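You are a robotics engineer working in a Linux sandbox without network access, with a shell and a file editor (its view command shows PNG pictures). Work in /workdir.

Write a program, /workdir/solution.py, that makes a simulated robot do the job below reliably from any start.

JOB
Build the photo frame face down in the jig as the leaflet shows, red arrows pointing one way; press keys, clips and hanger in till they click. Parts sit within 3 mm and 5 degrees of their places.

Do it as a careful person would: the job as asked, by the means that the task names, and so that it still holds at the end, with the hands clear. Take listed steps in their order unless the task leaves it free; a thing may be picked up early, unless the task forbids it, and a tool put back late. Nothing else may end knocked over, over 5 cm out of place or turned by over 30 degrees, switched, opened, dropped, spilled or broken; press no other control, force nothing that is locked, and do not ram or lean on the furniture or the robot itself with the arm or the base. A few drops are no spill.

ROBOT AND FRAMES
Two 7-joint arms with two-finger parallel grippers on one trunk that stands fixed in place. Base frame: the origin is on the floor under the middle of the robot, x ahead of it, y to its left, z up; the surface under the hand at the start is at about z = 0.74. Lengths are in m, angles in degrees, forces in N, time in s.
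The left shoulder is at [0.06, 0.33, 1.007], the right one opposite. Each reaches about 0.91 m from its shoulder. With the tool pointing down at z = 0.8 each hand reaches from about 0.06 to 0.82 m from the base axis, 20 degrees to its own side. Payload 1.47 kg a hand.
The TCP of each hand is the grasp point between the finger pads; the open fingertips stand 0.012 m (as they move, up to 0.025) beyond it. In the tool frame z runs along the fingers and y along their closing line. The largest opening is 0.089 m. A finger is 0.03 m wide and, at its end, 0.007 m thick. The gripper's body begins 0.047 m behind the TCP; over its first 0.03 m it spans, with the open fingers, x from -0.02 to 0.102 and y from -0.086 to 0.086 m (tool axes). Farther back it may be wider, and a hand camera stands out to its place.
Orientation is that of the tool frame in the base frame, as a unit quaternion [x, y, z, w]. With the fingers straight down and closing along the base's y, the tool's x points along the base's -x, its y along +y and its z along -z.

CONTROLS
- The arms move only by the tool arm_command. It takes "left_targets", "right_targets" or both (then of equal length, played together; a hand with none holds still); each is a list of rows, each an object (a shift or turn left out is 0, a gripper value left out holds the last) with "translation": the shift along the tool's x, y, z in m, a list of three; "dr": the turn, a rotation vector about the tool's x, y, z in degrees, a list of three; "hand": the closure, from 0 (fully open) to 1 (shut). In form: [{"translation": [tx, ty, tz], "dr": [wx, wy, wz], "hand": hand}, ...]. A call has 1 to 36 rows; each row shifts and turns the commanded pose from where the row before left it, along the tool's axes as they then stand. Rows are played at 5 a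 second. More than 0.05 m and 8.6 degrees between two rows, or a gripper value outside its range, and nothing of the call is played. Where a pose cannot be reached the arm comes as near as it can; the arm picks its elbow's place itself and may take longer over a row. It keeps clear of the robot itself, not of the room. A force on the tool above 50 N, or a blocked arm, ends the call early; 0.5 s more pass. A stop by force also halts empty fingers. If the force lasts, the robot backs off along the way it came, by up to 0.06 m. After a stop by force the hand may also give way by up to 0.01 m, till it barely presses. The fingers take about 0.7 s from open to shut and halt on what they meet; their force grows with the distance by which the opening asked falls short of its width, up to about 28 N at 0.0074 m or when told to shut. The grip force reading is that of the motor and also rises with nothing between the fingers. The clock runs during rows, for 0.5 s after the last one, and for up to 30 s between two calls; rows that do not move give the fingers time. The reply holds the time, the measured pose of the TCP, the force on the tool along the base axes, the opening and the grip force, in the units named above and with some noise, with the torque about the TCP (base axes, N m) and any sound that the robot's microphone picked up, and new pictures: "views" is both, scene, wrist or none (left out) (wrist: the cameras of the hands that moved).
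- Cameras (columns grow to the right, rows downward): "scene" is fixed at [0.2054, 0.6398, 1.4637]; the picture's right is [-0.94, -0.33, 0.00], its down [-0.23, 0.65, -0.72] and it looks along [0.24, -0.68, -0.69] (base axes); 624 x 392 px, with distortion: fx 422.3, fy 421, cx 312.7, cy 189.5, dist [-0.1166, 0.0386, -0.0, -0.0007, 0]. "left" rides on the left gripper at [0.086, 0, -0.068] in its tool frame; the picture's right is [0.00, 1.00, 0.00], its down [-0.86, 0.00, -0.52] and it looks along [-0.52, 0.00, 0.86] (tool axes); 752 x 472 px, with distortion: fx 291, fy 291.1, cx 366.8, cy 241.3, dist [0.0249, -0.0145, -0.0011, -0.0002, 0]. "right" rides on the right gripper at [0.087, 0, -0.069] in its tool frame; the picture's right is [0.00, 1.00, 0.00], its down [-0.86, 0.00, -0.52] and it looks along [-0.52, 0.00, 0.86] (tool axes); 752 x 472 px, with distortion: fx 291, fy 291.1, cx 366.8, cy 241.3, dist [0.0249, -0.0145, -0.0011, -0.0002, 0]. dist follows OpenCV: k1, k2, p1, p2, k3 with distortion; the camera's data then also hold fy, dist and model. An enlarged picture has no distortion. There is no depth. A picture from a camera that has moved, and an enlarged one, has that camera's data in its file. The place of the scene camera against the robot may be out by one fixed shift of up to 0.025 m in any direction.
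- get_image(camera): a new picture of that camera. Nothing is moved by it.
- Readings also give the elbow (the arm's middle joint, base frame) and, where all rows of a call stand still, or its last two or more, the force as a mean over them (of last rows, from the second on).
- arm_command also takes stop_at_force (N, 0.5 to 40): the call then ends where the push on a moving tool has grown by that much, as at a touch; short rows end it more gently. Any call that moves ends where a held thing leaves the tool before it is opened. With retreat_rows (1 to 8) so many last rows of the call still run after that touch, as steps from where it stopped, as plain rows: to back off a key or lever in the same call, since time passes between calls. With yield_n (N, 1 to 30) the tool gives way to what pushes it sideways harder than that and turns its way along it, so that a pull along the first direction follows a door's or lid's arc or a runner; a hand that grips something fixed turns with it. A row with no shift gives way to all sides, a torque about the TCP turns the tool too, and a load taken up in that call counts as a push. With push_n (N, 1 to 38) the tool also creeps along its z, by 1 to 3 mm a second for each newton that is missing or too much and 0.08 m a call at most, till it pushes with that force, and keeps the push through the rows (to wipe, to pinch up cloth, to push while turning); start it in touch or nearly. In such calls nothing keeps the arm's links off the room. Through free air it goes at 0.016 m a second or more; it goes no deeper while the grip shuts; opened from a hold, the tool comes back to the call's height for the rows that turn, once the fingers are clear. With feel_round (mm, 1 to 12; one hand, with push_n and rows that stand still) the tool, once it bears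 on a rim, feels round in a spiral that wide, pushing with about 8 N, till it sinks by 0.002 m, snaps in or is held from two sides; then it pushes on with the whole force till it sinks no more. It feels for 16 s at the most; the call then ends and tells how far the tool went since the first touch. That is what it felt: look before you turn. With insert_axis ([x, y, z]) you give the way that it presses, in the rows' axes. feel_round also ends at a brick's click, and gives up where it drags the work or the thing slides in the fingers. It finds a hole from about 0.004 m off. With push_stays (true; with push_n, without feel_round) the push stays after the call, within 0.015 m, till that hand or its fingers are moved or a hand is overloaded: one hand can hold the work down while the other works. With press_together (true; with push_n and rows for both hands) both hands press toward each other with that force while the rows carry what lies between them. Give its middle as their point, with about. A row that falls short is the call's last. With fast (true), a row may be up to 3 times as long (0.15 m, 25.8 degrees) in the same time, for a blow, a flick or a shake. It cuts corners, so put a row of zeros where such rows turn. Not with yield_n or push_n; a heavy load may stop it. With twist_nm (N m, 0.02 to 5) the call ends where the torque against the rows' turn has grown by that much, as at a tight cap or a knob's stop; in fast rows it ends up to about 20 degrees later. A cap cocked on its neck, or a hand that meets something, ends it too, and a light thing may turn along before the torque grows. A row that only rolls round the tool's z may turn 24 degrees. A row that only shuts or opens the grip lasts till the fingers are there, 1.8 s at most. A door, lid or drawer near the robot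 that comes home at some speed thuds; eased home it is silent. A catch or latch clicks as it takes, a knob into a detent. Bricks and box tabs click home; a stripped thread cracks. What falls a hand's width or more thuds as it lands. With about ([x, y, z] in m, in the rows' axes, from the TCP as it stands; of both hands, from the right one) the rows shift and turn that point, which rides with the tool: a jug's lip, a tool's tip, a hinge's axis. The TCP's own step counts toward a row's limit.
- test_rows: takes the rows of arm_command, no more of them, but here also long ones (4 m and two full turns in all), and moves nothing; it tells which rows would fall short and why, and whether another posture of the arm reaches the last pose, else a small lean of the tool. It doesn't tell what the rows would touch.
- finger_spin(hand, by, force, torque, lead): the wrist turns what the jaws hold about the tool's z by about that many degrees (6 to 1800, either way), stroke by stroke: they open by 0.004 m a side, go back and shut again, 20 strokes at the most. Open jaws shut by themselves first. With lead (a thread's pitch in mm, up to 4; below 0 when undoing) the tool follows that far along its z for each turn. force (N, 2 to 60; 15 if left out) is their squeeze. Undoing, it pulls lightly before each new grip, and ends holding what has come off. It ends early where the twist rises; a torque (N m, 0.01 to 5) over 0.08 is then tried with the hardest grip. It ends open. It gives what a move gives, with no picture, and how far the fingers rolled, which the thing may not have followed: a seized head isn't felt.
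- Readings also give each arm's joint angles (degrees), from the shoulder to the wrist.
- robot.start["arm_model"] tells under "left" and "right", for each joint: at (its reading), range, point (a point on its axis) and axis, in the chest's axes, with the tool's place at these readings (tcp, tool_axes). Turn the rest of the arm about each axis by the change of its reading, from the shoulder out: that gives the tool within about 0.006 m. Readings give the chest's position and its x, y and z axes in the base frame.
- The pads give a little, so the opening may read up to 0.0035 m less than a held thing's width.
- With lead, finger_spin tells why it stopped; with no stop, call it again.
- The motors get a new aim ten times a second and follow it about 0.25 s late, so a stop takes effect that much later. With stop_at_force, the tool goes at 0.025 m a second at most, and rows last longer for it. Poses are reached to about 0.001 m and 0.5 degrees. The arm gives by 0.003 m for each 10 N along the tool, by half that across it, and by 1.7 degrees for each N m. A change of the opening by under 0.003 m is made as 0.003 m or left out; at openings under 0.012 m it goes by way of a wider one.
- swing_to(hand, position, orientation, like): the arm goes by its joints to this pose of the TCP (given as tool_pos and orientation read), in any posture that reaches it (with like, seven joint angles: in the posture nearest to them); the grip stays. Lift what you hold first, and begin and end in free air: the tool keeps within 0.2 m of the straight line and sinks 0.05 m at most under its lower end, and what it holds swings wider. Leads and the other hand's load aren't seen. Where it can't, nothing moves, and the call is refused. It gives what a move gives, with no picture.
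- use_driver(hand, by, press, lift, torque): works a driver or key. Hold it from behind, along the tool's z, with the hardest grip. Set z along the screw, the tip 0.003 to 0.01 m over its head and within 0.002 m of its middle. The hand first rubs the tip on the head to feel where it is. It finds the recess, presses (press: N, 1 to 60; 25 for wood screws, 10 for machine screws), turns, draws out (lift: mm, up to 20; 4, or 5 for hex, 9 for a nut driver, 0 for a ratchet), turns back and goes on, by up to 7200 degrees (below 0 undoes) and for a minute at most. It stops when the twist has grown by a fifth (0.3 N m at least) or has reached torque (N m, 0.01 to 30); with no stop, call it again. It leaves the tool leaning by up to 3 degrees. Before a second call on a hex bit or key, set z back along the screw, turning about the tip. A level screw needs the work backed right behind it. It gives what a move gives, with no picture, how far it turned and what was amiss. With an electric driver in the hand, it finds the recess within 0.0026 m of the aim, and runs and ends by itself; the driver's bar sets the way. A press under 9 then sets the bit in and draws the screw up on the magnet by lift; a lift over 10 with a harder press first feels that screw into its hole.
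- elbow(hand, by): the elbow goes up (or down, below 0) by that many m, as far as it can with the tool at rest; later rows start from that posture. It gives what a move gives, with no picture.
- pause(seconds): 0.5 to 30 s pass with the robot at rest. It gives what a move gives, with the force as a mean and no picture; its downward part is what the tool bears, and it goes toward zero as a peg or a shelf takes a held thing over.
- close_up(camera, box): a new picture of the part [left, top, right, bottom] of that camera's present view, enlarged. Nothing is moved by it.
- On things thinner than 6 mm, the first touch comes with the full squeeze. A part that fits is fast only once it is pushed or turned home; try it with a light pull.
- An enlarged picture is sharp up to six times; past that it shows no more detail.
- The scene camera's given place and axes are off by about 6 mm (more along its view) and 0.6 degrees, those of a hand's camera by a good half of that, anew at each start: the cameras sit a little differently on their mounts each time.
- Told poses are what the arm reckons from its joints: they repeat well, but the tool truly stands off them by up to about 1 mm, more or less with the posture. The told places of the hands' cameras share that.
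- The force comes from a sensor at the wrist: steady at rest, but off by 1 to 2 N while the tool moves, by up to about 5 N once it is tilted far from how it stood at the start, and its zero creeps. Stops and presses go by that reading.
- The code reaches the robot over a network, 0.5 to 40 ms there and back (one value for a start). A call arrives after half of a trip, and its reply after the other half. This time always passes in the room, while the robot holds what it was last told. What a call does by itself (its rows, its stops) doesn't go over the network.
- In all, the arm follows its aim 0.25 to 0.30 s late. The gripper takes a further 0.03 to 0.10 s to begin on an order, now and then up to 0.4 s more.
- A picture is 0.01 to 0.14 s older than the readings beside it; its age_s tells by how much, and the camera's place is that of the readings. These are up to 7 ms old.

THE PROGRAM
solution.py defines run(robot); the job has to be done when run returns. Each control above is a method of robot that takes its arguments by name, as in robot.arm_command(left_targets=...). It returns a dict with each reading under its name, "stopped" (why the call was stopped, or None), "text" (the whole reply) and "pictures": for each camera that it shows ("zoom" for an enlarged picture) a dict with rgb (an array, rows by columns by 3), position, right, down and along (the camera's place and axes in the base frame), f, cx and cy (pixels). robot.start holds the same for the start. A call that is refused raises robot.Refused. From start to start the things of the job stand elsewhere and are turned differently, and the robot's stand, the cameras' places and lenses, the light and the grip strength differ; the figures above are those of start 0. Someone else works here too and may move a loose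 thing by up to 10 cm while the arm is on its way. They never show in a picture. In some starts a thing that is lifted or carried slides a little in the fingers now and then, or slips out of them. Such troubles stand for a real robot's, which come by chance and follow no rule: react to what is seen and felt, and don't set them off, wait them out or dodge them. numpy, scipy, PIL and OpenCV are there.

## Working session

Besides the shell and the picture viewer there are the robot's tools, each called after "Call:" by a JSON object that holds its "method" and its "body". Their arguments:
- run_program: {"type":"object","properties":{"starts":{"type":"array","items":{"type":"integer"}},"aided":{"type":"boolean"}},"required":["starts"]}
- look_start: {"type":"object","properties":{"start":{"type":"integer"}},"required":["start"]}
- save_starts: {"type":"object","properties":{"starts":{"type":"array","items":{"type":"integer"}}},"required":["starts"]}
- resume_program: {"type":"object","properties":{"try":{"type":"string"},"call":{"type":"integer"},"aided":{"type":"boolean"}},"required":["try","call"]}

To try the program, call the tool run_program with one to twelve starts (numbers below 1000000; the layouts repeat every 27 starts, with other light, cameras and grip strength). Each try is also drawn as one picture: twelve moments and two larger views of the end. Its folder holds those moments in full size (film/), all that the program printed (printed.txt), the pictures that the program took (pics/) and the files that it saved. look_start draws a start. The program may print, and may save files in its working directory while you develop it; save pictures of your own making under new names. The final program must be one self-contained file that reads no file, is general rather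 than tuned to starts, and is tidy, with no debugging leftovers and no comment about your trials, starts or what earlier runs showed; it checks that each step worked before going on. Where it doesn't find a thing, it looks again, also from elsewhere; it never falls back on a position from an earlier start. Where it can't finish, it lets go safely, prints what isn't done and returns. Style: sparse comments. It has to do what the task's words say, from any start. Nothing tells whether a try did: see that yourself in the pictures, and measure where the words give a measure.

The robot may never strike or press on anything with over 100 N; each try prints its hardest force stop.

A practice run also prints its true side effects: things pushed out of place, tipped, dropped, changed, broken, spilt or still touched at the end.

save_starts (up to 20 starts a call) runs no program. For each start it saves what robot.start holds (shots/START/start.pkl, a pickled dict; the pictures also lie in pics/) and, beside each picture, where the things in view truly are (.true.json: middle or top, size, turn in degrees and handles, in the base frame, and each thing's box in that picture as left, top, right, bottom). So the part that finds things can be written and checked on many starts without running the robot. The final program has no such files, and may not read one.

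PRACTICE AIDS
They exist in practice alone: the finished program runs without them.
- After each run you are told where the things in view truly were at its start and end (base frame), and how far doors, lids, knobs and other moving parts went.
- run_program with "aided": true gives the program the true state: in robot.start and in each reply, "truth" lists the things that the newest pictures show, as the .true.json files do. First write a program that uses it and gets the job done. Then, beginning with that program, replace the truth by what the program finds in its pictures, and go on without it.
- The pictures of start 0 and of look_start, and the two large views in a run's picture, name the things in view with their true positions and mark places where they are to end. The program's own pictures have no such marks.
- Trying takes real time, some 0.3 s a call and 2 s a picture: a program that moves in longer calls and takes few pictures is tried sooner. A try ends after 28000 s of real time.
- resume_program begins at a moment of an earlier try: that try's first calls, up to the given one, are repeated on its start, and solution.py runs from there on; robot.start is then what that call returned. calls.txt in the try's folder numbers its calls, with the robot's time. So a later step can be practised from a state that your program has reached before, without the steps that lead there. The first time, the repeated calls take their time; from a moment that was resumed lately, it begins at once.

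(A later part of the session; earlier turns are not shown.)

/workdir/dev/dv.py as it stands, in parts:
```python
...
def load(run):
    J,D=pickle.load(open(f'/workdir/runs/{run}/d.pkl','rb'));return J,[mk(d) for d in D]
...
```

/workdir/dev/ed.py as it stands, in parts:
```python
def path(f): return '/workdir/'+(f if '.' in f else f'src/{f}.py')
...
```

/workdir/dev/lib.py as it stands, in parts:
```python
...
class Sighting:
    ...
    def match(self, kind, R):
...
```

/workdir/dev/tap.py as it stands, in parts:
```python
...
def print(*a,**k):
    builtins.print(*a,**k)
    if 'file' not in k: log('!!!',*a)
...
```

View /tmp/end_0.png

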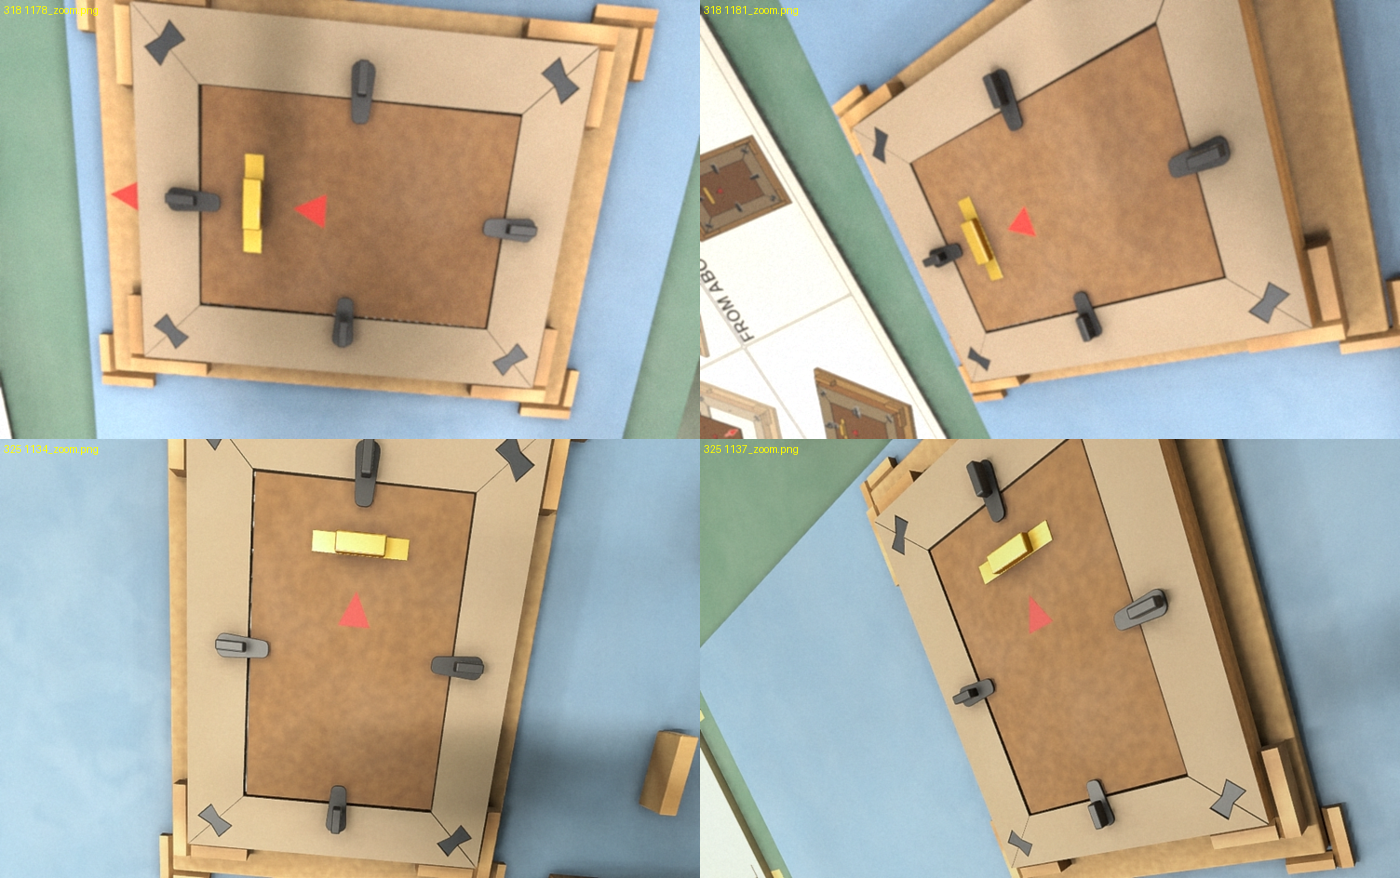

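View /tmp/end_1.png

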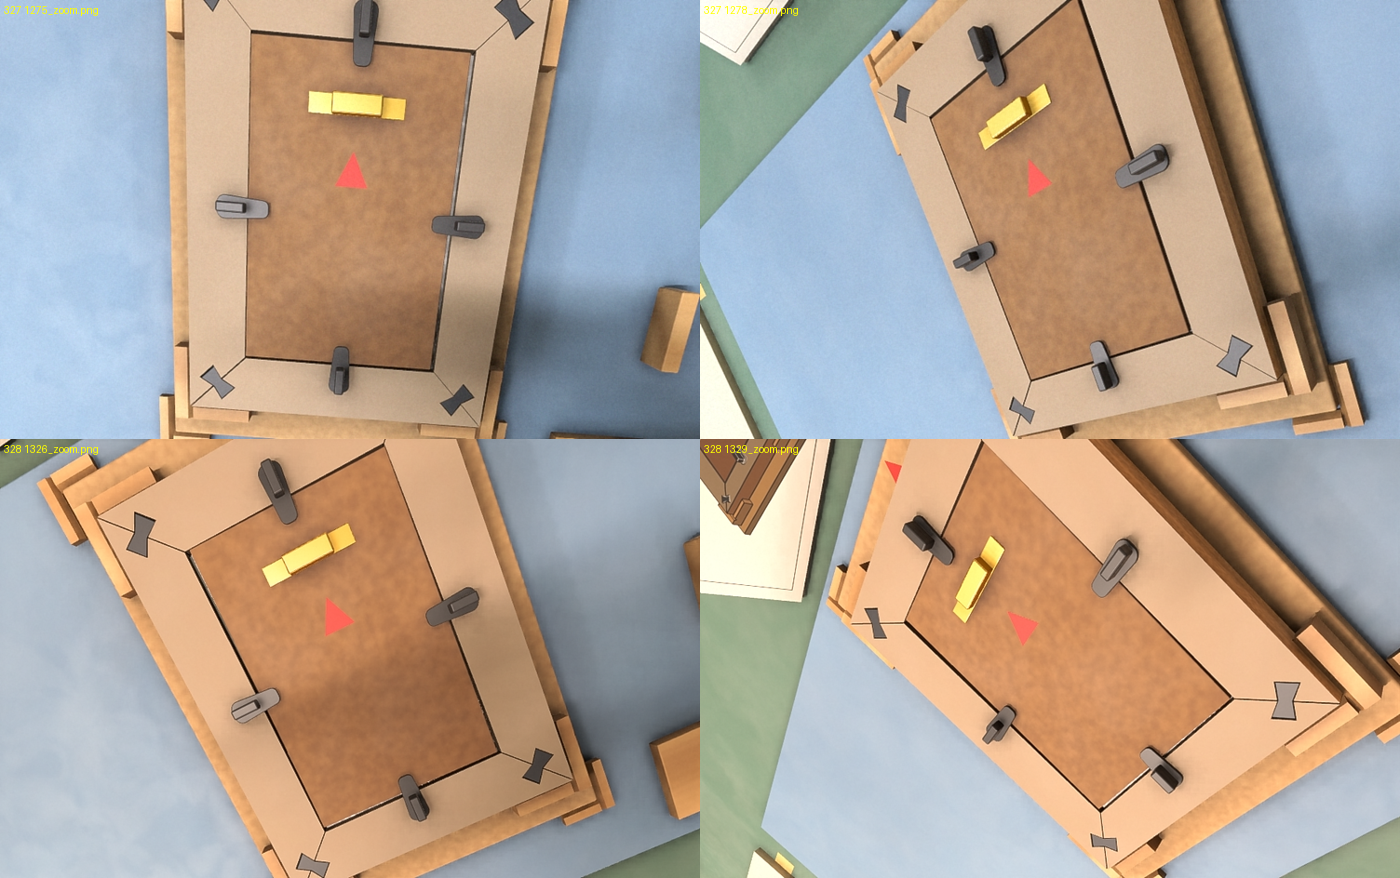

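```bash
cd /workdir && python3 - <<'E'
from PIL import Image, ImageDraw
import glob,os,re
s=328
fs=sorted(glob.glob(f'runs/055_start{s}/pics/*.png'),key=lambda p:int(re.match(r'\d+',os.path.basename(p)).group()))[-42:-2]
m=Image.new('RGB',(8*236,5*150))
for i,f in enumerate(fs):
    im=Image.open(f).convert('RGB'); im.thumbnail((236,150)); ImageDraw.Draw(im).text((4,4),os.path.basename(f),fill=(255,255,0))
    m.paste(im,((i%8)*236,(i//8)*150))
m.save('/tmp/m328.png')
E
ls runs/055_start321/pics | sed 's/^[0-9]*_//' | sort | uniq -c; sed -n 1,5p runs/055_start321/calls.txt; awk '{print $4}' runs/055_start321/calls.txt | sort | uniq -c; awk 'NF>4' runs/055_start321/calls.txt | head; ls dev
```

```text
      4 left.json
      4 left.png
      3 right.json
      3 right.png
      1 scene.json
      1 scene.png
    179 zoom.json
    179 zoom.png
1 7.9 s arm_command
2 8.8 s arm_command
3 14.7 s arm_command
4 15.7 s pause
5 15.7 s get_image
    938 arm_command
    179 close_up
      5 get_image
    178 pause
     19 swing_to
base0.py
build.py
cal1.py
cal2.py
ctx.sh
dv.py
e1.py
e10.py
e11.py
e12.py
e13.py
e14.py
e15.py
e16.py
e17.py
e18.py
e19.py
e2.py
e20.py
e21.py
e22.py
e23.py
e24.py
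e3.py
e4.py
e5.py
e6.py
e7.py
e8.py
e9.py
ed.py
k1.py
k2.py
k3.py
k4.py
k5.py
keys.pkl
keys.py
lg.py
lg.sh
lib.py
lint.py
mont.py
ortho.py
p1.py
s1.py
s2.py
s3.py
s4.py
s5.py
slips.py
t.py
t2.py
t3.py
tap.py
truth.py
```

View /tmp/m328.png

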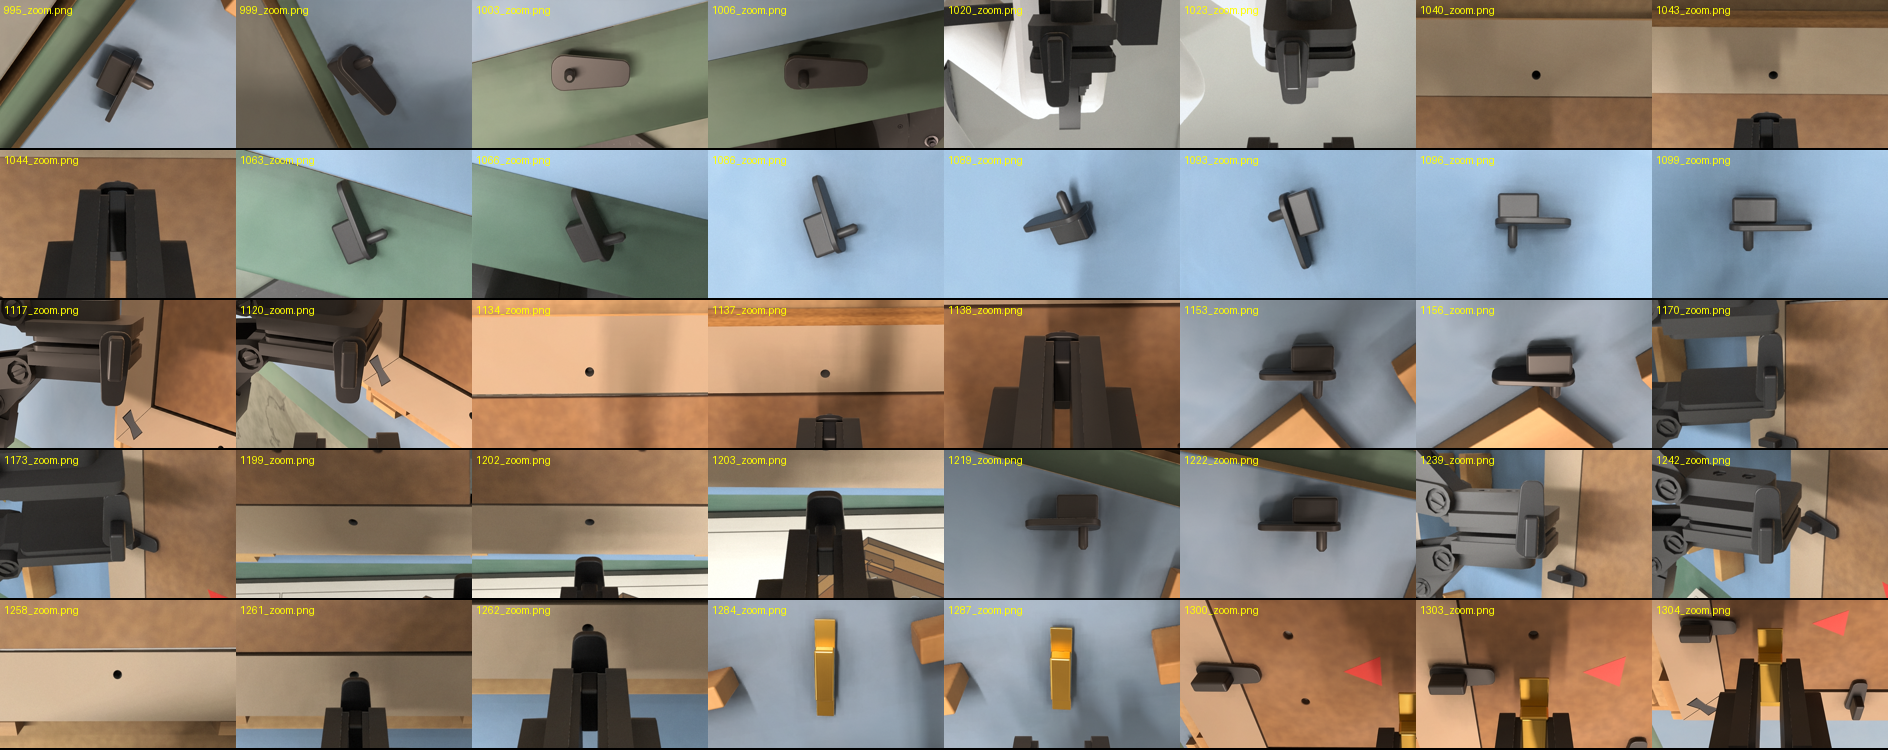

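View /workdir/runs/055_start321/film.png

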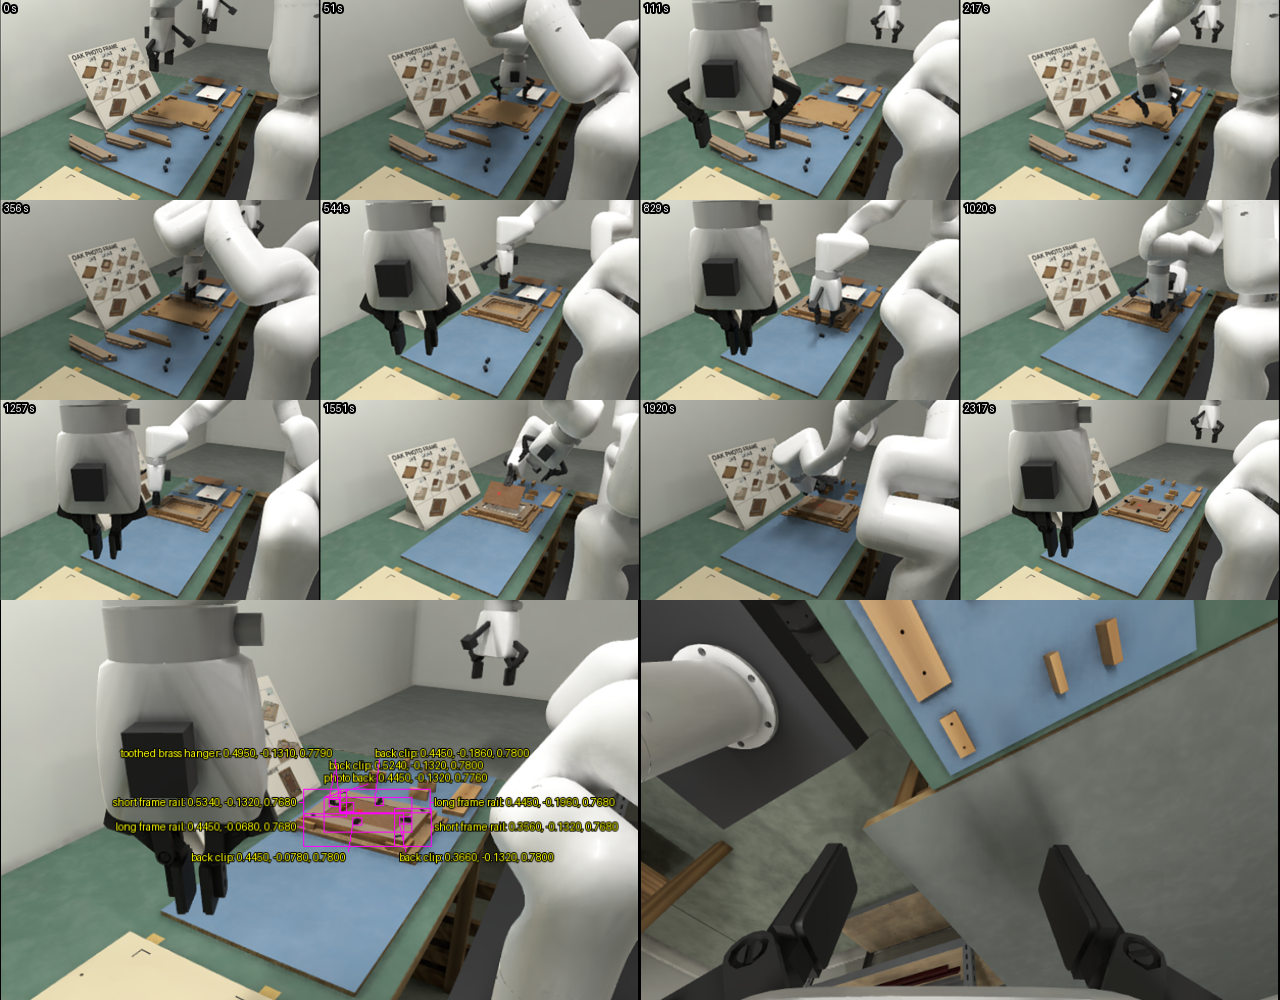

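```bash
cd /workdir && cat runs/055_start328/pics/1326_zoom.json | head -c 900; echo; python3 - <<'E'
from PIL import Image, ImageDraw
import glob,os,re,json,numpy as np
def cam(f):
    d=json.load(open(f)); return d
d=cam('runs/055_start328/pics/1326_zoom.json')
print(d.keys())
def ray(d,u,v,z):
    r=np.array(d['along'])+np.array(d['right'])*(u-d['cx'])/d['f']+np.array(d['down'])*(v-d['cy'])/d['f']
    p=np.array(d['position']); return p+r*(z-p[2])/r[2]
k=752/700
A,B,C=[ray(d,u*k,(v-439)*k,0.776) for u,v in ((141,534),(312,864),(538,766))]
D=A+C-B
print(A,B,C,D)
fs=sorted(glob.glob('runs/055_start328/pics/*_zoom.png'),key=lambda p:int(re.match(r'\d+',os.path.basename(p)).group()))
hits=[]
for f in fs:
    d=cam(f[:-4]+'.json'); q=D-np.array(d['position']); z=q@np.array(d['along'])
    if z<=0: continue
    u=d['cx']+d['f']*(q@np.array(d['right']))/z; v=d['cy']+d['f']*(q@np.array(d['down']))/z
    if 15<u<737 and 15<v<457: hits.append((f,u,v))
print([(os.path.basename(f),round(u),round(v)) for f,u,v in hits])
m=Image.new('RGB',(3*500,2*314))
for i,(f,u,v) in enumerate(hits[-6:]):
    im=Image.open(f).convert('RGB'); dr=ImageDraw.Draw(im); dr.ellipse((u-45,v-45,u+45,v+45),outline=(255,0,255),width=2); im.thumbnail((500,314)); ImageDraw.Draw(im).text((4,4),os.path.basename(f),fill=(255,255,0))
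    m.paste(im,((i%3)*500,(i//3)*314))
m.save('/tmp/c328.png')

fs=sorted(glob.glob('runs/055_start321/pics/*_zoom.png'),key=lambda p:int(re.match(r'\d+',os.path.basename(p)).group()))
print(len(fs))
for k in range(3):
    m=Image.new('RGB',(10*190,6*120))
    for i,f in enumerate(fs[60*k:60*k+60]):
        im=Image.open(f).convert('RGB'); im.thumbnail((190,120)); ImageDraw.Draw(im).text((4,4),os.path.basename(f)[:-9],fill=(255,255,0))
        m.paste(im,((i%10)*190,(i//10)*120))
    m.save(f'/tmp/m321_{k}.png')
E
```

```text
{"position": [0.645, 0.0181, 1.0817], "right": [-0.4272, -0.9042, -0.0034], "down": [-0.8557, 0.4032, 0.3243], "along": [-0.2918, 0.1415, -0.946], "f": 607.3, "cx": 374.4, "cy": 442.4, "age_s": 0.13}
dict_keys(['position', 'right', 'down', 'along', 'f', 'cx', 'cy', 'age_s'])
[0.7385058  0.08525101 0.776     ] [0.552406   0.08629899 0.776     ] [ 0.55086941 -0.05007521  0.776     ] [ 0.73696921 -0.0511232   0.776     ]
[('142_zoom.png', 604, 424), ('181_zoom.png', 312, 342), ('185_zoom.png', 367, 349), ('186_zoom.png', 365, 348), ('220_zoom.png', 171, 308), ('223_zoom.png', 190, 348), ('224_zoom.png', 197, 348), ('262_zoom.png', 385, 185), ('265_zoom.png', 384, 253), ('266_zoom.png', 385, 228), ('297_zoom.png', 671, 273), ('300_zoom.png', 651, 322), ('301_zoom.png', 650, 322), ('316_zoom.png', 614, 154), ('319_zoom.png', 576, 204), ('341_zoom.png', 367, 235), ('344_zoom.png', 364, 233), ('740_zoom.png', 308, 331), ('743_zoom.png', 313, 354), ('755_zoom.png', 332, 19), ('759_zoom.png', 299, 75), ('800_zoom.png', 251, 262), ('803_zoom.png', 267, 276), ('818_zoom.png', 536, 251), ('821_zoom.png', 552, 268), ('861_zoom.png', 283, 375), ('864_zoom.png', 295, 380), ('879_zoom.png', 341, 69), ('882_zoom.png', 333, 146)]
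179
```

View /tmp/c328.png

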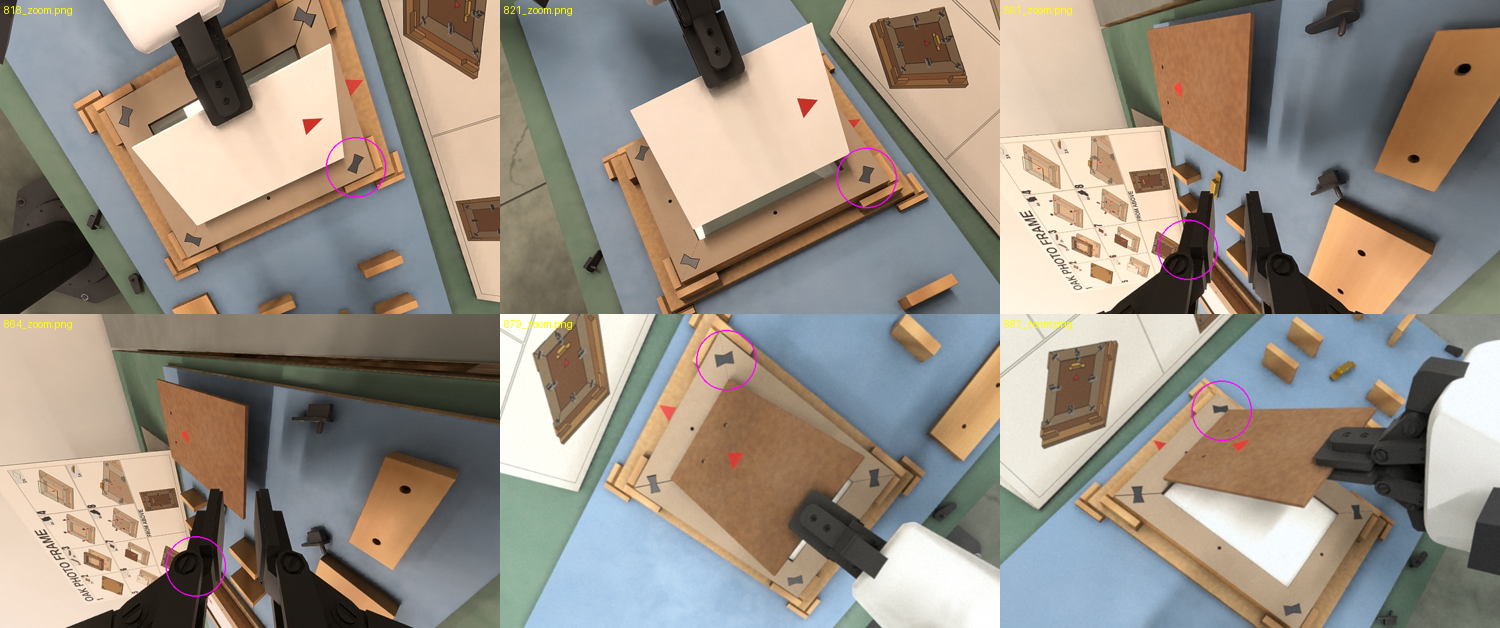

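View /tmp/m321_1.png

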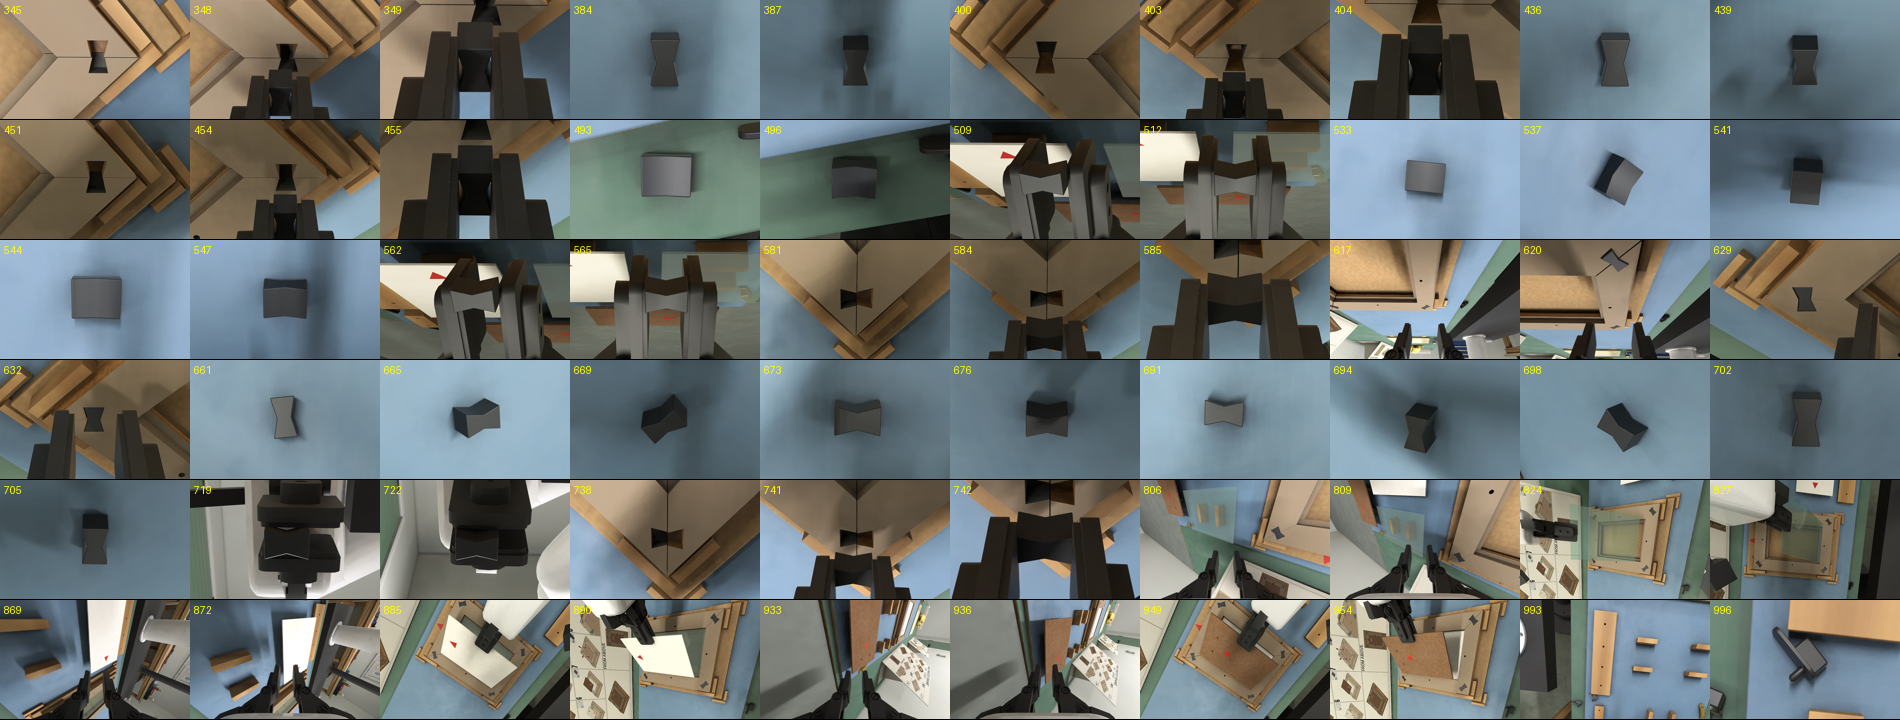

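```bash
cd /workdir && cat dev/build.py && cat dev/tap.py && cat dev/lg.sh; sed -n 1809,2090p solution.py
```

```text
import sys,glob
s='\n\n'.join(open(f).read() for f in sorted(glob.glob('/workdir/src/*.py')))
for e in sys.argv[1:]: s+='\n\n'+open(f'/workdir/dev/{e}.py').read()
compile(s,'solution.py','exec')
open('/workdir/solution.py','w').write(s)
open('/workdir/dev/lib.py','w').write('\n\n'.join(open(f).read() for f in sorted(glob.glob('/workdir/src/*.py'))))
import pickle,time,traceback,builtins
np.set_printoptions(precision=2,suppress=True,linewidth=200)
LOG=open('log.txt','w');DATA=[];TRUE={};FITS=[];B=[None];CAP=[3800];DEPTH=[0];T0=time.time()
def log(*a): print(' '*DEPTH[0]+' '.join(map(str,a)),file=LOG,flush=True)
def print(*a,**k):
    builtins.print(*a,**k)
    if 'file' not in k: log('!!!',*a)
NAMES={'key':'bow tie key','clip':'back clip','hanger':'toothed brass hanger','long rail':'long frame rail','short rail':'short frame rail','glass':'small glass pane','photo':'mounted photo','back':'photo back'}
class Tap:
    n=0;pics=0;t=0;push=None
    def __init__(s,r): s.r=r
    def __getattr__(s,k):
        f=getattr(s.r,k)
        if k in('start','Refused'): return f
        def g(**a):
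            if Tap.t>CAP[0]: raise RuntimeError('practice time cap')
            o=f(**a);Tap.n+=1;Tap.t=o.get('time',Tap.t)
            if k in('get_image','close_up'): Tap.pics+=1;TRUE[Tap.pics-1]=o.get('truth')
            t=[l for l in o['text'].split('\n') if not any(l.startswith(k) for k in('left_','right_','chest','time','left joints','right joints','stops so far'))]
            h='left' if 'left_targets' in a or a.get('hand')=='left' else 'right'
            if Tap.push is not None: Tap.push.append(o[h+'_wrist_force'])
            x={q:a[q] for q in('stop_at_force','push_n','feel_round') if q in a}
            if k=='swing_to' or (x or t) and k=='arm_command' or k=='pause' and any('heard' in l for l in t):
                log('#',Tap.n,h[0],k if k!='arm_command' else '',list(x.values()),np.array(o[h+'_tool_pos'])*1000,o[h+'_wrist_force'],o[h+'_finger_gap'],'|'.join(t).split('; the commanded')[0][:230])
            return o
        return g
_vo=Arm.view_of
def view_of(self,pic):
    v=_vo(self,pic);v.index=Tap.pics-1;v.arm=self.name;v.call=Tap.n
    DATA.append(dict(index=v.index,arm=self.name,call=Tap.n,C=v.C,tool=v.tool,reading=self.T,told=camera_pose(pic),gap=self.gap,other=(self.other.T,self.other.gap),room={str(k):b for k,b in self.room.named.items()},pic={k:pic.get(k) for k in('f','fy','cx','cy','dist') if pic.get(k) is not None}))
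    return v
Arm.view_of=view_of
def rel(P): return (apply(inv(B[0].J),P)*1000).round() if B[0] and B[0].J is not None else P
def terr(kind,T):
    l=[t for t in TRUE.get(Tap.pics-1) or [] if t['name']==NAMES[kind.name]]
    if not l: return ''
    t=min(l,key=lambda t:norm(apply(T,kind.middle)-t['centre']))
    return f"err {((apply(T,kind.middle)-t['centre'])*1000).round(1)} tilt {np.degrees(np.arccos(np.clip(T[2,2],-1,1))):.0f}/{t['tilt']} yaw {heading(T[:,0]):.0f}/{t['yaw']}"
def show(x):
    if isinstance(x,(Arm,Kind)): return x.name
    if isinstance(x,Part): return f"<{x.kind.name} {rel(x.centre)} up {x.T[2,:3]} {terr(x.kind,x.T)}>"
    if isinstance(x,Grasp): return f"<G {x.arm.name} w{x.width*1000:.1f} {x.worth:.2f} z{x.G[:3,2]} in{inv(x.G)[:3,3]*1000}>"
    if isinstance(x,Pinch): return f"<pinch {x.inward} {x.pitch} {x.flip} {x.edge*1000}>"
    if isinstance(x,View): return f"v{x.index}"
    if isinstance(x,np.ndarray): return str(rel(x)) if x.shape==(3,) else f"T{(x[:3,3]*1000).round()}" if x.shape==(4,4) else ''
    if isinstance(x,dict): return str(len(x))
    if isinstance(x,(list,tuple)): return '['+' '.join(map(show,x))+']'
    return f'{x:.4g}' if isinstance(x,float) else str(x)
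def trace(cls,*names):
    for name in names:
        def w(self,*a,_f=getattr(cls,name),_n=name,**k):
            log(f'> {_n} #{Tap.n}',*map(show,a));DEPTH[0]+=1;t=time.process_time()
            try: r=_f(self,*a,**k)
            finally: DEPTH[0]-=1
            if r is not None or time.process_time()-t>3: log(f'< {_n}',show(r),f'{time.process_time()-t:.1f}s')
            return r
        setattr(cls,name,w)
_refit=refit
def refit(model,views,T,sigma,P,frame=None,*a,**k):
    S,sc=_refit(model,views,T,sigma,P,frame,*a,**k);kind=next((k for k in RAILS+SHEETS+SMALL if k.model is model or getattr(model,"pieces",0) is k.solid.pieces or isinstance(model,Solid) and np.array_equal(model.points,k.solid.points)),None);F=np.eye(3) if frame is None else frame[:3,:3]
    FITS.append((kind.name if kind else model.segments,[v.index for v in views],[{str(k):b for k,b in v.blockers.named.items()} for v in views],T,S,sc))
    if len(FITS)<2 or FITS[-2][1]!=FITS[-1][1] or sc>.6: log(f'fit{len(FITS)-1}',kind.name if kind else 'marks',show(views),f'{sc:.2f}',(apply(S@inv(T),P)-P)@F*1000,np.degrees(logm(S@inv(T)))@F,terr(kind,S) if kind else '')
    return S,sc
trace(Builder,*[n for n in 'locate inspect_small inspect_flat inspect_fallen gather pick hand_over set_down direct_grasp handover_grasps put_rail put_small press_key draw_key plan_pinch take_sheet put_sheet lay_down seat_sheet sweep_rail misplaced'.split() if hasattr(Builder,n)])
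trace(Arm,'calibrate')
_wg=Arm.wiggle
def wiggle(self,*a):
    p=self.T[:3,3];_wg(self,*a);log('wiggle',(self.T[:3,3]-p)*1000,self.force)
Arm.wiggle=wiggle
_ph=Arm.push_home
def push_home(self,*a):
    Tap.push=[];p=self.T[:3,3];r=_ph(self,*a);l=max(Tap.push,key=lambda f:f[2],default=None);Tap.push=None;log('push',r,l,(self.T[:3,3]-p)*1000,self.force);return r
Arm.push_home=push_home
_shut=Builder.shut_on
def shut_on(self,arm,*a):
    try: _shut(self,arm,*a)
    finally: log('shut',arm.gap,arm.force)
Builder.shut_on=shut_on
_peck=Builder.peck
def peck(self,arm,T,entry):
    self.PT=T;self.PL=[]
    try: r=_peck(self,arm,T,entry)
    finally: log('pecks',arm.held.name,arm.name,len(self.PL),*self.PL)
    return r
Builder.peck=peck
_dab=Builder.dab
def dab(self,arm,*a):
    r=_dab(self,arm,*a);self.PL.append(((arm.T-self.PT)[:3,3]*1000).round(1));return r
Builder.dab=dab
_fh=Builder.feel_heights
def feel_heights(self,*a,**k):
    r=_fh(self,*a,**k);log('heights',self.active.name,r*1000,'lean %.0f'%np.degrees(np.arccos(min(1,-self.active.T[2,2]))));return r
Builder.feel_heights=feel_heights
_init=Builder.__init__
def init(self,r): _init(self,r);B[0]=self
Builder.__init__=init
def dump(extra=None): pickle.dump((extra,DATA,TRUE),open('d.pkl','wb'));pickle.dump(FITS,open('f.pkl','wb'))
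_run=run
def run(robot):
    for n in('left','right'):
        if n not in robot.start['pictures']: robot.start['pictures'][n]=Tap(robot).get_image(camera=n)['pictures'][n]
    try: _run(Tap(robot))
    except Exception: log(traceback.format_exc());builtins.print(traceback.format_exc()[-500:])
    finally: dump(B[0].J);print(f'calls {Tap.n} pics {Tap.pics} t {Tap.t:.0f} cpu {time.process_time():.0f} real {time.time()-T0:.0f}')
# usage: lg.sh RUN  -> condensed log
grep -v "swing_to\|\[4\] \|direct_grasp\|\[1\] \|\[2\] \|\[3\] \|\[13\]\|\[22\]\|> gather\|< gather\|> inspect_small\|> handover" /workdir/runs/$1/log.txt | sed 's/stopped in row \([0-9]*\) (.* hand): the force on the tool changed by as much as was asked/STOP\1/; s/  */ /g; s/\[ /[/g' | awk '/^ ?fit[0-9]* /{k=$2 $3 $4; if(k==p)next; p=k} !/^ ?fit[0-9]* /{p=""} {print}' | cut -c1-210
class Hands(Bench):
    def two_views(self, arm, hover, then, gap, P, span):
        """Arrive at hover by way of a second viewpoint; gives a view of the point P from each."""
        views = []
        arm.tried.append(then[0])
        for way in np.array([-EX, EY, -EY]) @ hover[:3, :3].T:
            if way[2] > -0.6 and not views:
                try:
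                    arm.travel(shifted(hover, 0.05 * np.r_[way[:2], max(way[2], 0.2)]), [hover] + then, gap)
                except NoWay:
                    continue
                arm.rest()
                views.append(arm.zoom(P, span))
        arm.travel(hover, then, gap)
        arm.rest()
        return views + [arm.zoom(P, span)]

    def shut_on(self, arm, kind, width):
        arm.set_gap(0, 4)
        least, most = (0.0012, 0.05) if width is None else (width - 0.0022, width + 0.0025)
        if not least < arm.gap < most:
            raise Failed(f"the fingers did not close on the {kind.name}")

    def let_go(self, arm, spare=0.006):
        arm.held = None
        arm.set_gap(min(arm.gap + spare, OPEN))
        arm.withdraw(-arm.T[:3, 2] * 0.016)

    def rise(self, arm):
        arm.follow([arm.aloft(arm.aim, EZ, arm.gap, 0.005)], step=0.012)

    def close_in(self, arm, T):
        """Move the open fingers along their length to T, stopping at a touch."""
        near = backed(T, 0.024)
        arm.follow([near], step=0.015)
        arm.settle(near)
        if arm.touch(T[:3, 2] * 0.024, 3.5, 0.002):
            if (T[:3, 3] - arm.T[:3, 3]) @ T[:3, 2] > 0.0026:
                arm.hindered.append(T)
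                raise Failed("the fingers met something on their way")
            T = shifted(T, T[:3, 2] * ((arm.T[:3, 3] - T[:3, 3]) @ T[:3, 2] - 0.0006))
        arm.settle(T, tries=2)

    def pick(self, part, grasp, rough=False):
        arm, kind = grasp.arm, part.kind
        self.use(arm)
        self.forget(part)
        T = part.T @ grasp.G
        hover = arm.aloft(T, -T[:3, 2], grasp.opening, 0.055)
        views = self.two_views(arm, hover, [T], grasp.opening, part.centre, 0.02 + kind.size.max())
        model = kind.model if part.T[2, 2] > 0.45 else kind.solid
        seen, score = refit(model, views, part.T, (2, 2, 1.2, 1, 1, 1.5), part.centre)
        for T in around(part.T, 0.0013):
            if score < 0.93:
                rival = refit(model, views, T, (1, 1, 0.8, 1, 1, 1.5), part.centre, widest=1.3)
                seen, score = best_of([(seen, score), rival])
        if score < 0.55:
            raise Failed(f"the {kind.name} is not where it was")
        self.close_in(arm, seen @ grasp.G)
        self.shut_on(arm, kind, None if rough else grasp.width)
        self.take_hold(arm, kind, seen, grasp)
        if arm.touch(EZ * 0.009, 12, 0.0006):
            self.work_loose(arm)
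            raise Failed(f"the {kind.name} was stuck")
        self.lift(arm)
        arm.check_hold()

    def lift(self, arm):
        """Raise the held part; from near the table's edge it is also brought straight inward."""
        path = [arm.aloft(arm.aim, EZ, arm.gap, 0.005)]
        way = -0.12 - apply(inv(self.J) @ path[0] @ arm.in_hand, arm.held.middle)[0]
        if way > 0.02:
            path.append(arm.aloft(shifted(path[0], self.J[:3, 0] * way), EZ, arm.gap))
            q = arm.rehearse(arm.q, [arm.aim, path[0]])
            if q is None or arm.rehearse(q, path, arm.gap, 0.004) is None:
                path.pop()
        arm.follow(path, step=0.012)

    def work_loose(self, arm):
        """Twist the held part to and fro under a light pull, which may shift the board; let go if it stays fast."""
        self.located = False
        twists = np.degrees(0.007 / arm.held.size.max()) * np.sin(np.linspace(0, 2 * np.pi, 25))
        for _ in range(6):
            arm.check_hold()
            pulling, pivot = raised(arm.aim, 0.003), (arm.T @ arm.in_hand)[:3, 3]
            arm.play([turned(pulling, turn(EZ, twist), pivot) for twist in twists], bearing=True)
            arm.ease()
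            if not arm.touch(EZ * 0.009, 12, 0.0006):
                return
        self.let_go(arm)

    def take_hold(self, arm, kind, seen, grasp):
        """The pads centre the part between them; along them it stays as it was seen."""
        miss = apply(inv(arm.T), (seen @ grasp.G)[:3, 3]) * [1, 0, 1]
        arm.held, arm.in_hand = kind, shifted(inv(grasp.G), miss)

    def look_in_hand(self, arm):
        """See whether the part has slid in the fingers."""
        arm.check_hold()
        kind = arm.held
        centre = apply(arm.in_hand, kind.middle)
        view = arm.zoom(apply(arm.T, centre), 0.012 + kind.size.max() * (1 if kind in SMALL else 2))
        view.blockers = view.blockers.only("own")
        expected, P = view.tool @ arm.in_hand, apply(view.tool, centre)
        if kind in RAILS:
            frame = view.tool
            sigma, widest, good, leeway = (2, 0.1, 1.5, 0.4, 3, 0.4), 2.5, 0.86, 0.015
            starts = [turned(shifted(expected, expected[:3, 0] * d * MM), turn(frame[:3, 1], pitch), P)
                      for d in sorted(range(-80, 81, 5), key=abs) for pitch in (0, -5, 5, -10, 10)]
        else:
            frame = axes(view.tool[:3, 1], P - view.eye)
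            sigma, widest, good, leeway = (0.6, 0.1, 0.1, 0.4, 1.5, 0.4), 1.2, 0.75, 0.0018
            starts = [shifted(expected, frame[:, 0] * d * MM) for d in (0, -2, 2, -4, 4)]
        T, score = expected, 0
        for start in starts:
            slid, rival = refit(kind.model, [view], start, sigma, P, frame, widest)
            if rival > score + (0.03 if kind in RAILS else 0.12):
                T, score = slid, rival
            if score > good:
                break
        if score > 0.35:
            arm.in_hand = inv(view.tool) @ T
        if score < good - 0.4 or norm(apply(T, kind.middle) - P) > leeway:
            raise Failed(f"the {kind.name} has slid in the fingers")

    def set_down(self, arm):
        """Lay what the hand holds on a free patch of the mat, within easy reach of both arms."""
        self.use(arm)
        kind, G = arm.held, inv(arm.in_hand)
        toward_upright = turn(EY, 30 * np.sign(G[2, 0]) * (G[2, 2] < -0.4))
        attitude = np.eye(3) if G[2, 2] < -0.7 else downward(0) @ toward_upright @ arm.in_hand[:3, :3]
        things = self.room.without("ground")
        berth, spare = (0.035, 0.024) if kind in SMALL else (0.018, 0.008)
        spots = [apply(self.J, [x * MM, y * MM, 0]) for x in range(-135, 106, 30) for y in range(-385, 386, 35)]
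        facing = heading(arm.T[:, 0]) - heading(attitude @ G[:3, 0])

        def cost(P):
            patch = P + arc(0.03 + kind.size.max() / 3) @ np.eye(2, 3)
            unseen = not np.any([view.shows(view.project(patch)) for view in self.surveys], 0).all()
            return max(norm(P - a.shoulder) for a in self.arms) + 2 * max(0.38 - P[0], 0) + 0.3 * unseen
        for P in sorted(spots, key=cost):
            for yaw in sorted(range(0, 360, 45), key=lambda a: abs(wrap(a - facing))):
                S = pose(turn(EZ, yaw) @ attitude, P)
                T = raised(S @ G, P[2] - lowest(S @ G, arm.outline(arm.gap)))
                points = apply(T @ arm.in_hand, kind.skin[::7])
                if things.distance(points).min() < berth or hand_room(things, T, arm.gap + spare) < 0.003:
                    continue
                try:
                    arm.travel(arm.aloft(T, EZ, arm.gap), [T])
                except NoWay:
                    continue
                arm.follow([raised(T, 0.025)])
                arm.touch(-EZ * 0.028, 2.5, 0.0015)
                self.last_seen = points.mean(0)
                self.inverted_key = self.last_seen if kind is KEY and G[2, 2] > 0.7 else None
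                self.let_go(arm, spare)
                return self.rise(arm)
        raise NoWay(f"no free place for the {kind.name}")

    def meeting(self, kind, give, take):
        """The part's pose in the air over the jig at which one hand can give it and the other take it."""
        a, b = give.G[:3, 2], take.G[:3, 2]
        across = unit(a - b) * -give.arm.side
        down = a + b if norm(a + b) > 0.1 else take.G[:3, 0]
        upright = axes(across, across * (across @ down) - down).T
        fingers = apply(take.G, EZ * fingertip(take.width))
        rolls = (0, -20, 20, -40) if norm(a + b) > 0.6 else range(-150, 181, 30)
        best = (np.inf, None)
        turns = itertools.product(rolls, (0, 25, -25), (0, 20, -20))
        for roll, yaw, tip in sorted(turns, key=lambda r: abs(r[0]) / 3 + abs(r[1]) + abs(r[2])):
            R = turn(EZ, yaw) @ turn(EX, tip) @ turn(EY, roll) @ upright
            S = pose(R, self.J[:3, 3] + EX * np.clip(0.48 - self.J[0, 3], -0.04, 0.04) - R @ fingers)
            bottom = min(min(lowest(S @ g.G, hand_skin(g.opening)), backed(S @ g.G, 0.25)[2, 3] - 0.09)
                         for g in (give, take))
            S = raised(S, self.J[2, 3] + 0.07 - min(bottom, lowest(S, kind.solid.points)))
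            postures = [g.arm.posture_for([S @ g.G, backed(S @ g.G, 0.06)]) for g in (give, take)]
            if any(q is None or not g.arm.links_clear(q) for g, q in zip((give, take), postures)):
                continue
            apart = cdist(give.arm.balls(postures[0]), take.arm.balls(postures[1])) - Arm.BERTHS - Arm.BERTHS[:, None]
            cost = give.arm.strain(postures[0]) + take.arm.strain(postures[1]) + 3 * (S[2, 3] - self.J[2, 3] - 0.08)
            if apart.min() > 0.02 and cost < best[0]:
                best = (cost, S)
            if best[0] < 0.3:
                break
        return best[1]

    def hand_over(self, give, take, S):
        giver, taker, kind = give.arm, take.arm, give.arm.held
        giver.travel(S @ give.G, [backed(S @ give.G, 0.06)])
        giver.rest()
        giver.check_hold()
        S = self.jig_by[taker] @ inv(self.jig_by[giver]) @ giver.T @ giver.in_hand
        P = apply(S, kind.middle)
        views = self.two_views(taker, backed(S @ take.G, 0.05), [S @ take.G], take.opening, P, 0.025 + kind.size.max())
        model = Solid(kind.solid.pieces) if kind.shade == "dark" else kind.model
        frame = axes(taker.T[:3, 1], P - views[-1].eye)
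        seen, score = refit(model, views, S, (1.5, 1.5, 0.3, 1, 1, 1), P, frame, 3)
        if score < 0.55:
            starts = [shifted(S @ at(yaw=a), giver.T[:3, 2] * d * MM) for a in (0, -8, 8, -16, 16) for d in (0, -2, 2)]
            seen, score = best_of(refit(model, views, T, (1, 1, 0.3, 1, 1, 2), P, frame, 1.5) for T in starts)
        if score < 0.55:
            raise Failed(f"the {kind.name} is not seen in the {giver.name} hand")
        try:
            self.close_in(taker, seen @ take.G)
            self.shut_on(taker, kind, take.width)
        except Failed:
            self.let_go(taker)
            taker.follow([backed(taker.aim, 0.04)])
            raise
        self.take_hold(taker, kind, seen, take)
        self.let_go(giver)
        giver.follow([backed(giver.aim, 0.045)])
        self.use(taker)
        taker.check_hold()

    # ---- choosing how to take a part

    def direct_grasp(self, part, place, grips, margin=0.0015):
        """A grasp in which the part can be both lifted and put in its place."""
        kind, others = part.kind, self.room.without(part)
        goal = raised(self.J @ place, 0.007 * (kind is KEY))
        return part.choose([(g, T) for T in part.poses if T[2, 2] > 0.45
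                            for g in grasps(self.arms, kind, grips, -EZ, [(T, others), (goal, others)], margin)])

    def slanting_grasp(self, key):
        """A grasp on a key that stands on its end, so much aslant that the hand can lay it flat."""
        others = self.room.without(key)
        return key.choose([(g, T) for T in key.poses if abs(T[2, 0]) > 0.9
                           for g in grasps(self.arms, KEY, KEY.grips[1:], unit(-T[2, :3] - 0.8 * EZ), [(T, others)])
                           if g.G[2, 2] < -0.4])

    def handover_grasps(self, part, place):
        """Grasps for one hand to lift the part and the other to take it over, and where they meet."""
        kind, others = part.kind, self.room.without(part)
        goal = raised(self.J @ place, 0.0054 * (kind is KEY))
        for giver in self.arms_for(part.centre):
            pairs = []
            for take in grasps([giver.other], kind, kind.passing[1], -EZ, [(goal, others)])[:4]:
                for T in part.poses:
                    crowded = others.without()
                    for gap in (take.width, take.opening):
                        crowded.put(gap, T @ take.G, [P + 0.002 * np.sign(P - P.mean(0)) for P in hand_blocks(gap)])
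                    gives = grasps([giver], kind, kind.passing[0], -T[2, :3], [(T, crowded)])
                    pairs += [(give, take, T) for give in gives[:3]]
            for give, take, T in sorted(pairs, key=lambda pair: -pair[0].worth - pair[1].worth)[:8]:
                S = self.meeting(kind, give, take)
                if S is not None:
                    part.T = T
                    return give, take, S

    def take(self, part, place):
        """Get the part into a hand that can put it in its place; gives that arm, or None if it was only moved."""
        kind, scenes = part.kind, [(part.T, self.room.without(part))]
        grasp = self.direct_grasp(part, place, kind.grips[:2], 0.003) or self.direct_grasp(part, place, kind.grips[:2])
        if grasp:
            self.pick(part, grasp)
            return grasp.arm
        grasp = kind is KEY and self.slanting_grasp(part)
        if grasp:
            self.pick(part, grasp)
            return self.set_down(grasp.arm)
        plan = part.T[2, 2] < (0.9 if kind in SMALL else 0.45) and self.handover_grasps(part, place)
        if plan:
            self.pick(part, plan[0])
            self.hand_over(*plan)
            return plan[1].arm
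        for grips in (kind.grips, rough_grips(kind, part.T)):
            for grasp in grasps(self.arms, kind, grips, -part.T[2, :3], scenes)[:1]:
                self.pick(part, grasp, rough=True)
                return self.set_down(grasp.arm)
        self.forget(part)
        raise Failed(f"no way to take the {kind.name}")


# ---------------------------------------------------------------- building the frame

ENTRY = {KEY: 0.012, CLIP: 0.007, HANGER: 0.003}
SUNK = {KEY: 0.0035, CLIP: 0.0038, HANGER: 0.00085}
PECKS = {KEY: 2, CLIP: 8, HANGER: 8}
PINCH_DEPTH = 0.011
RIM = 0.03
```

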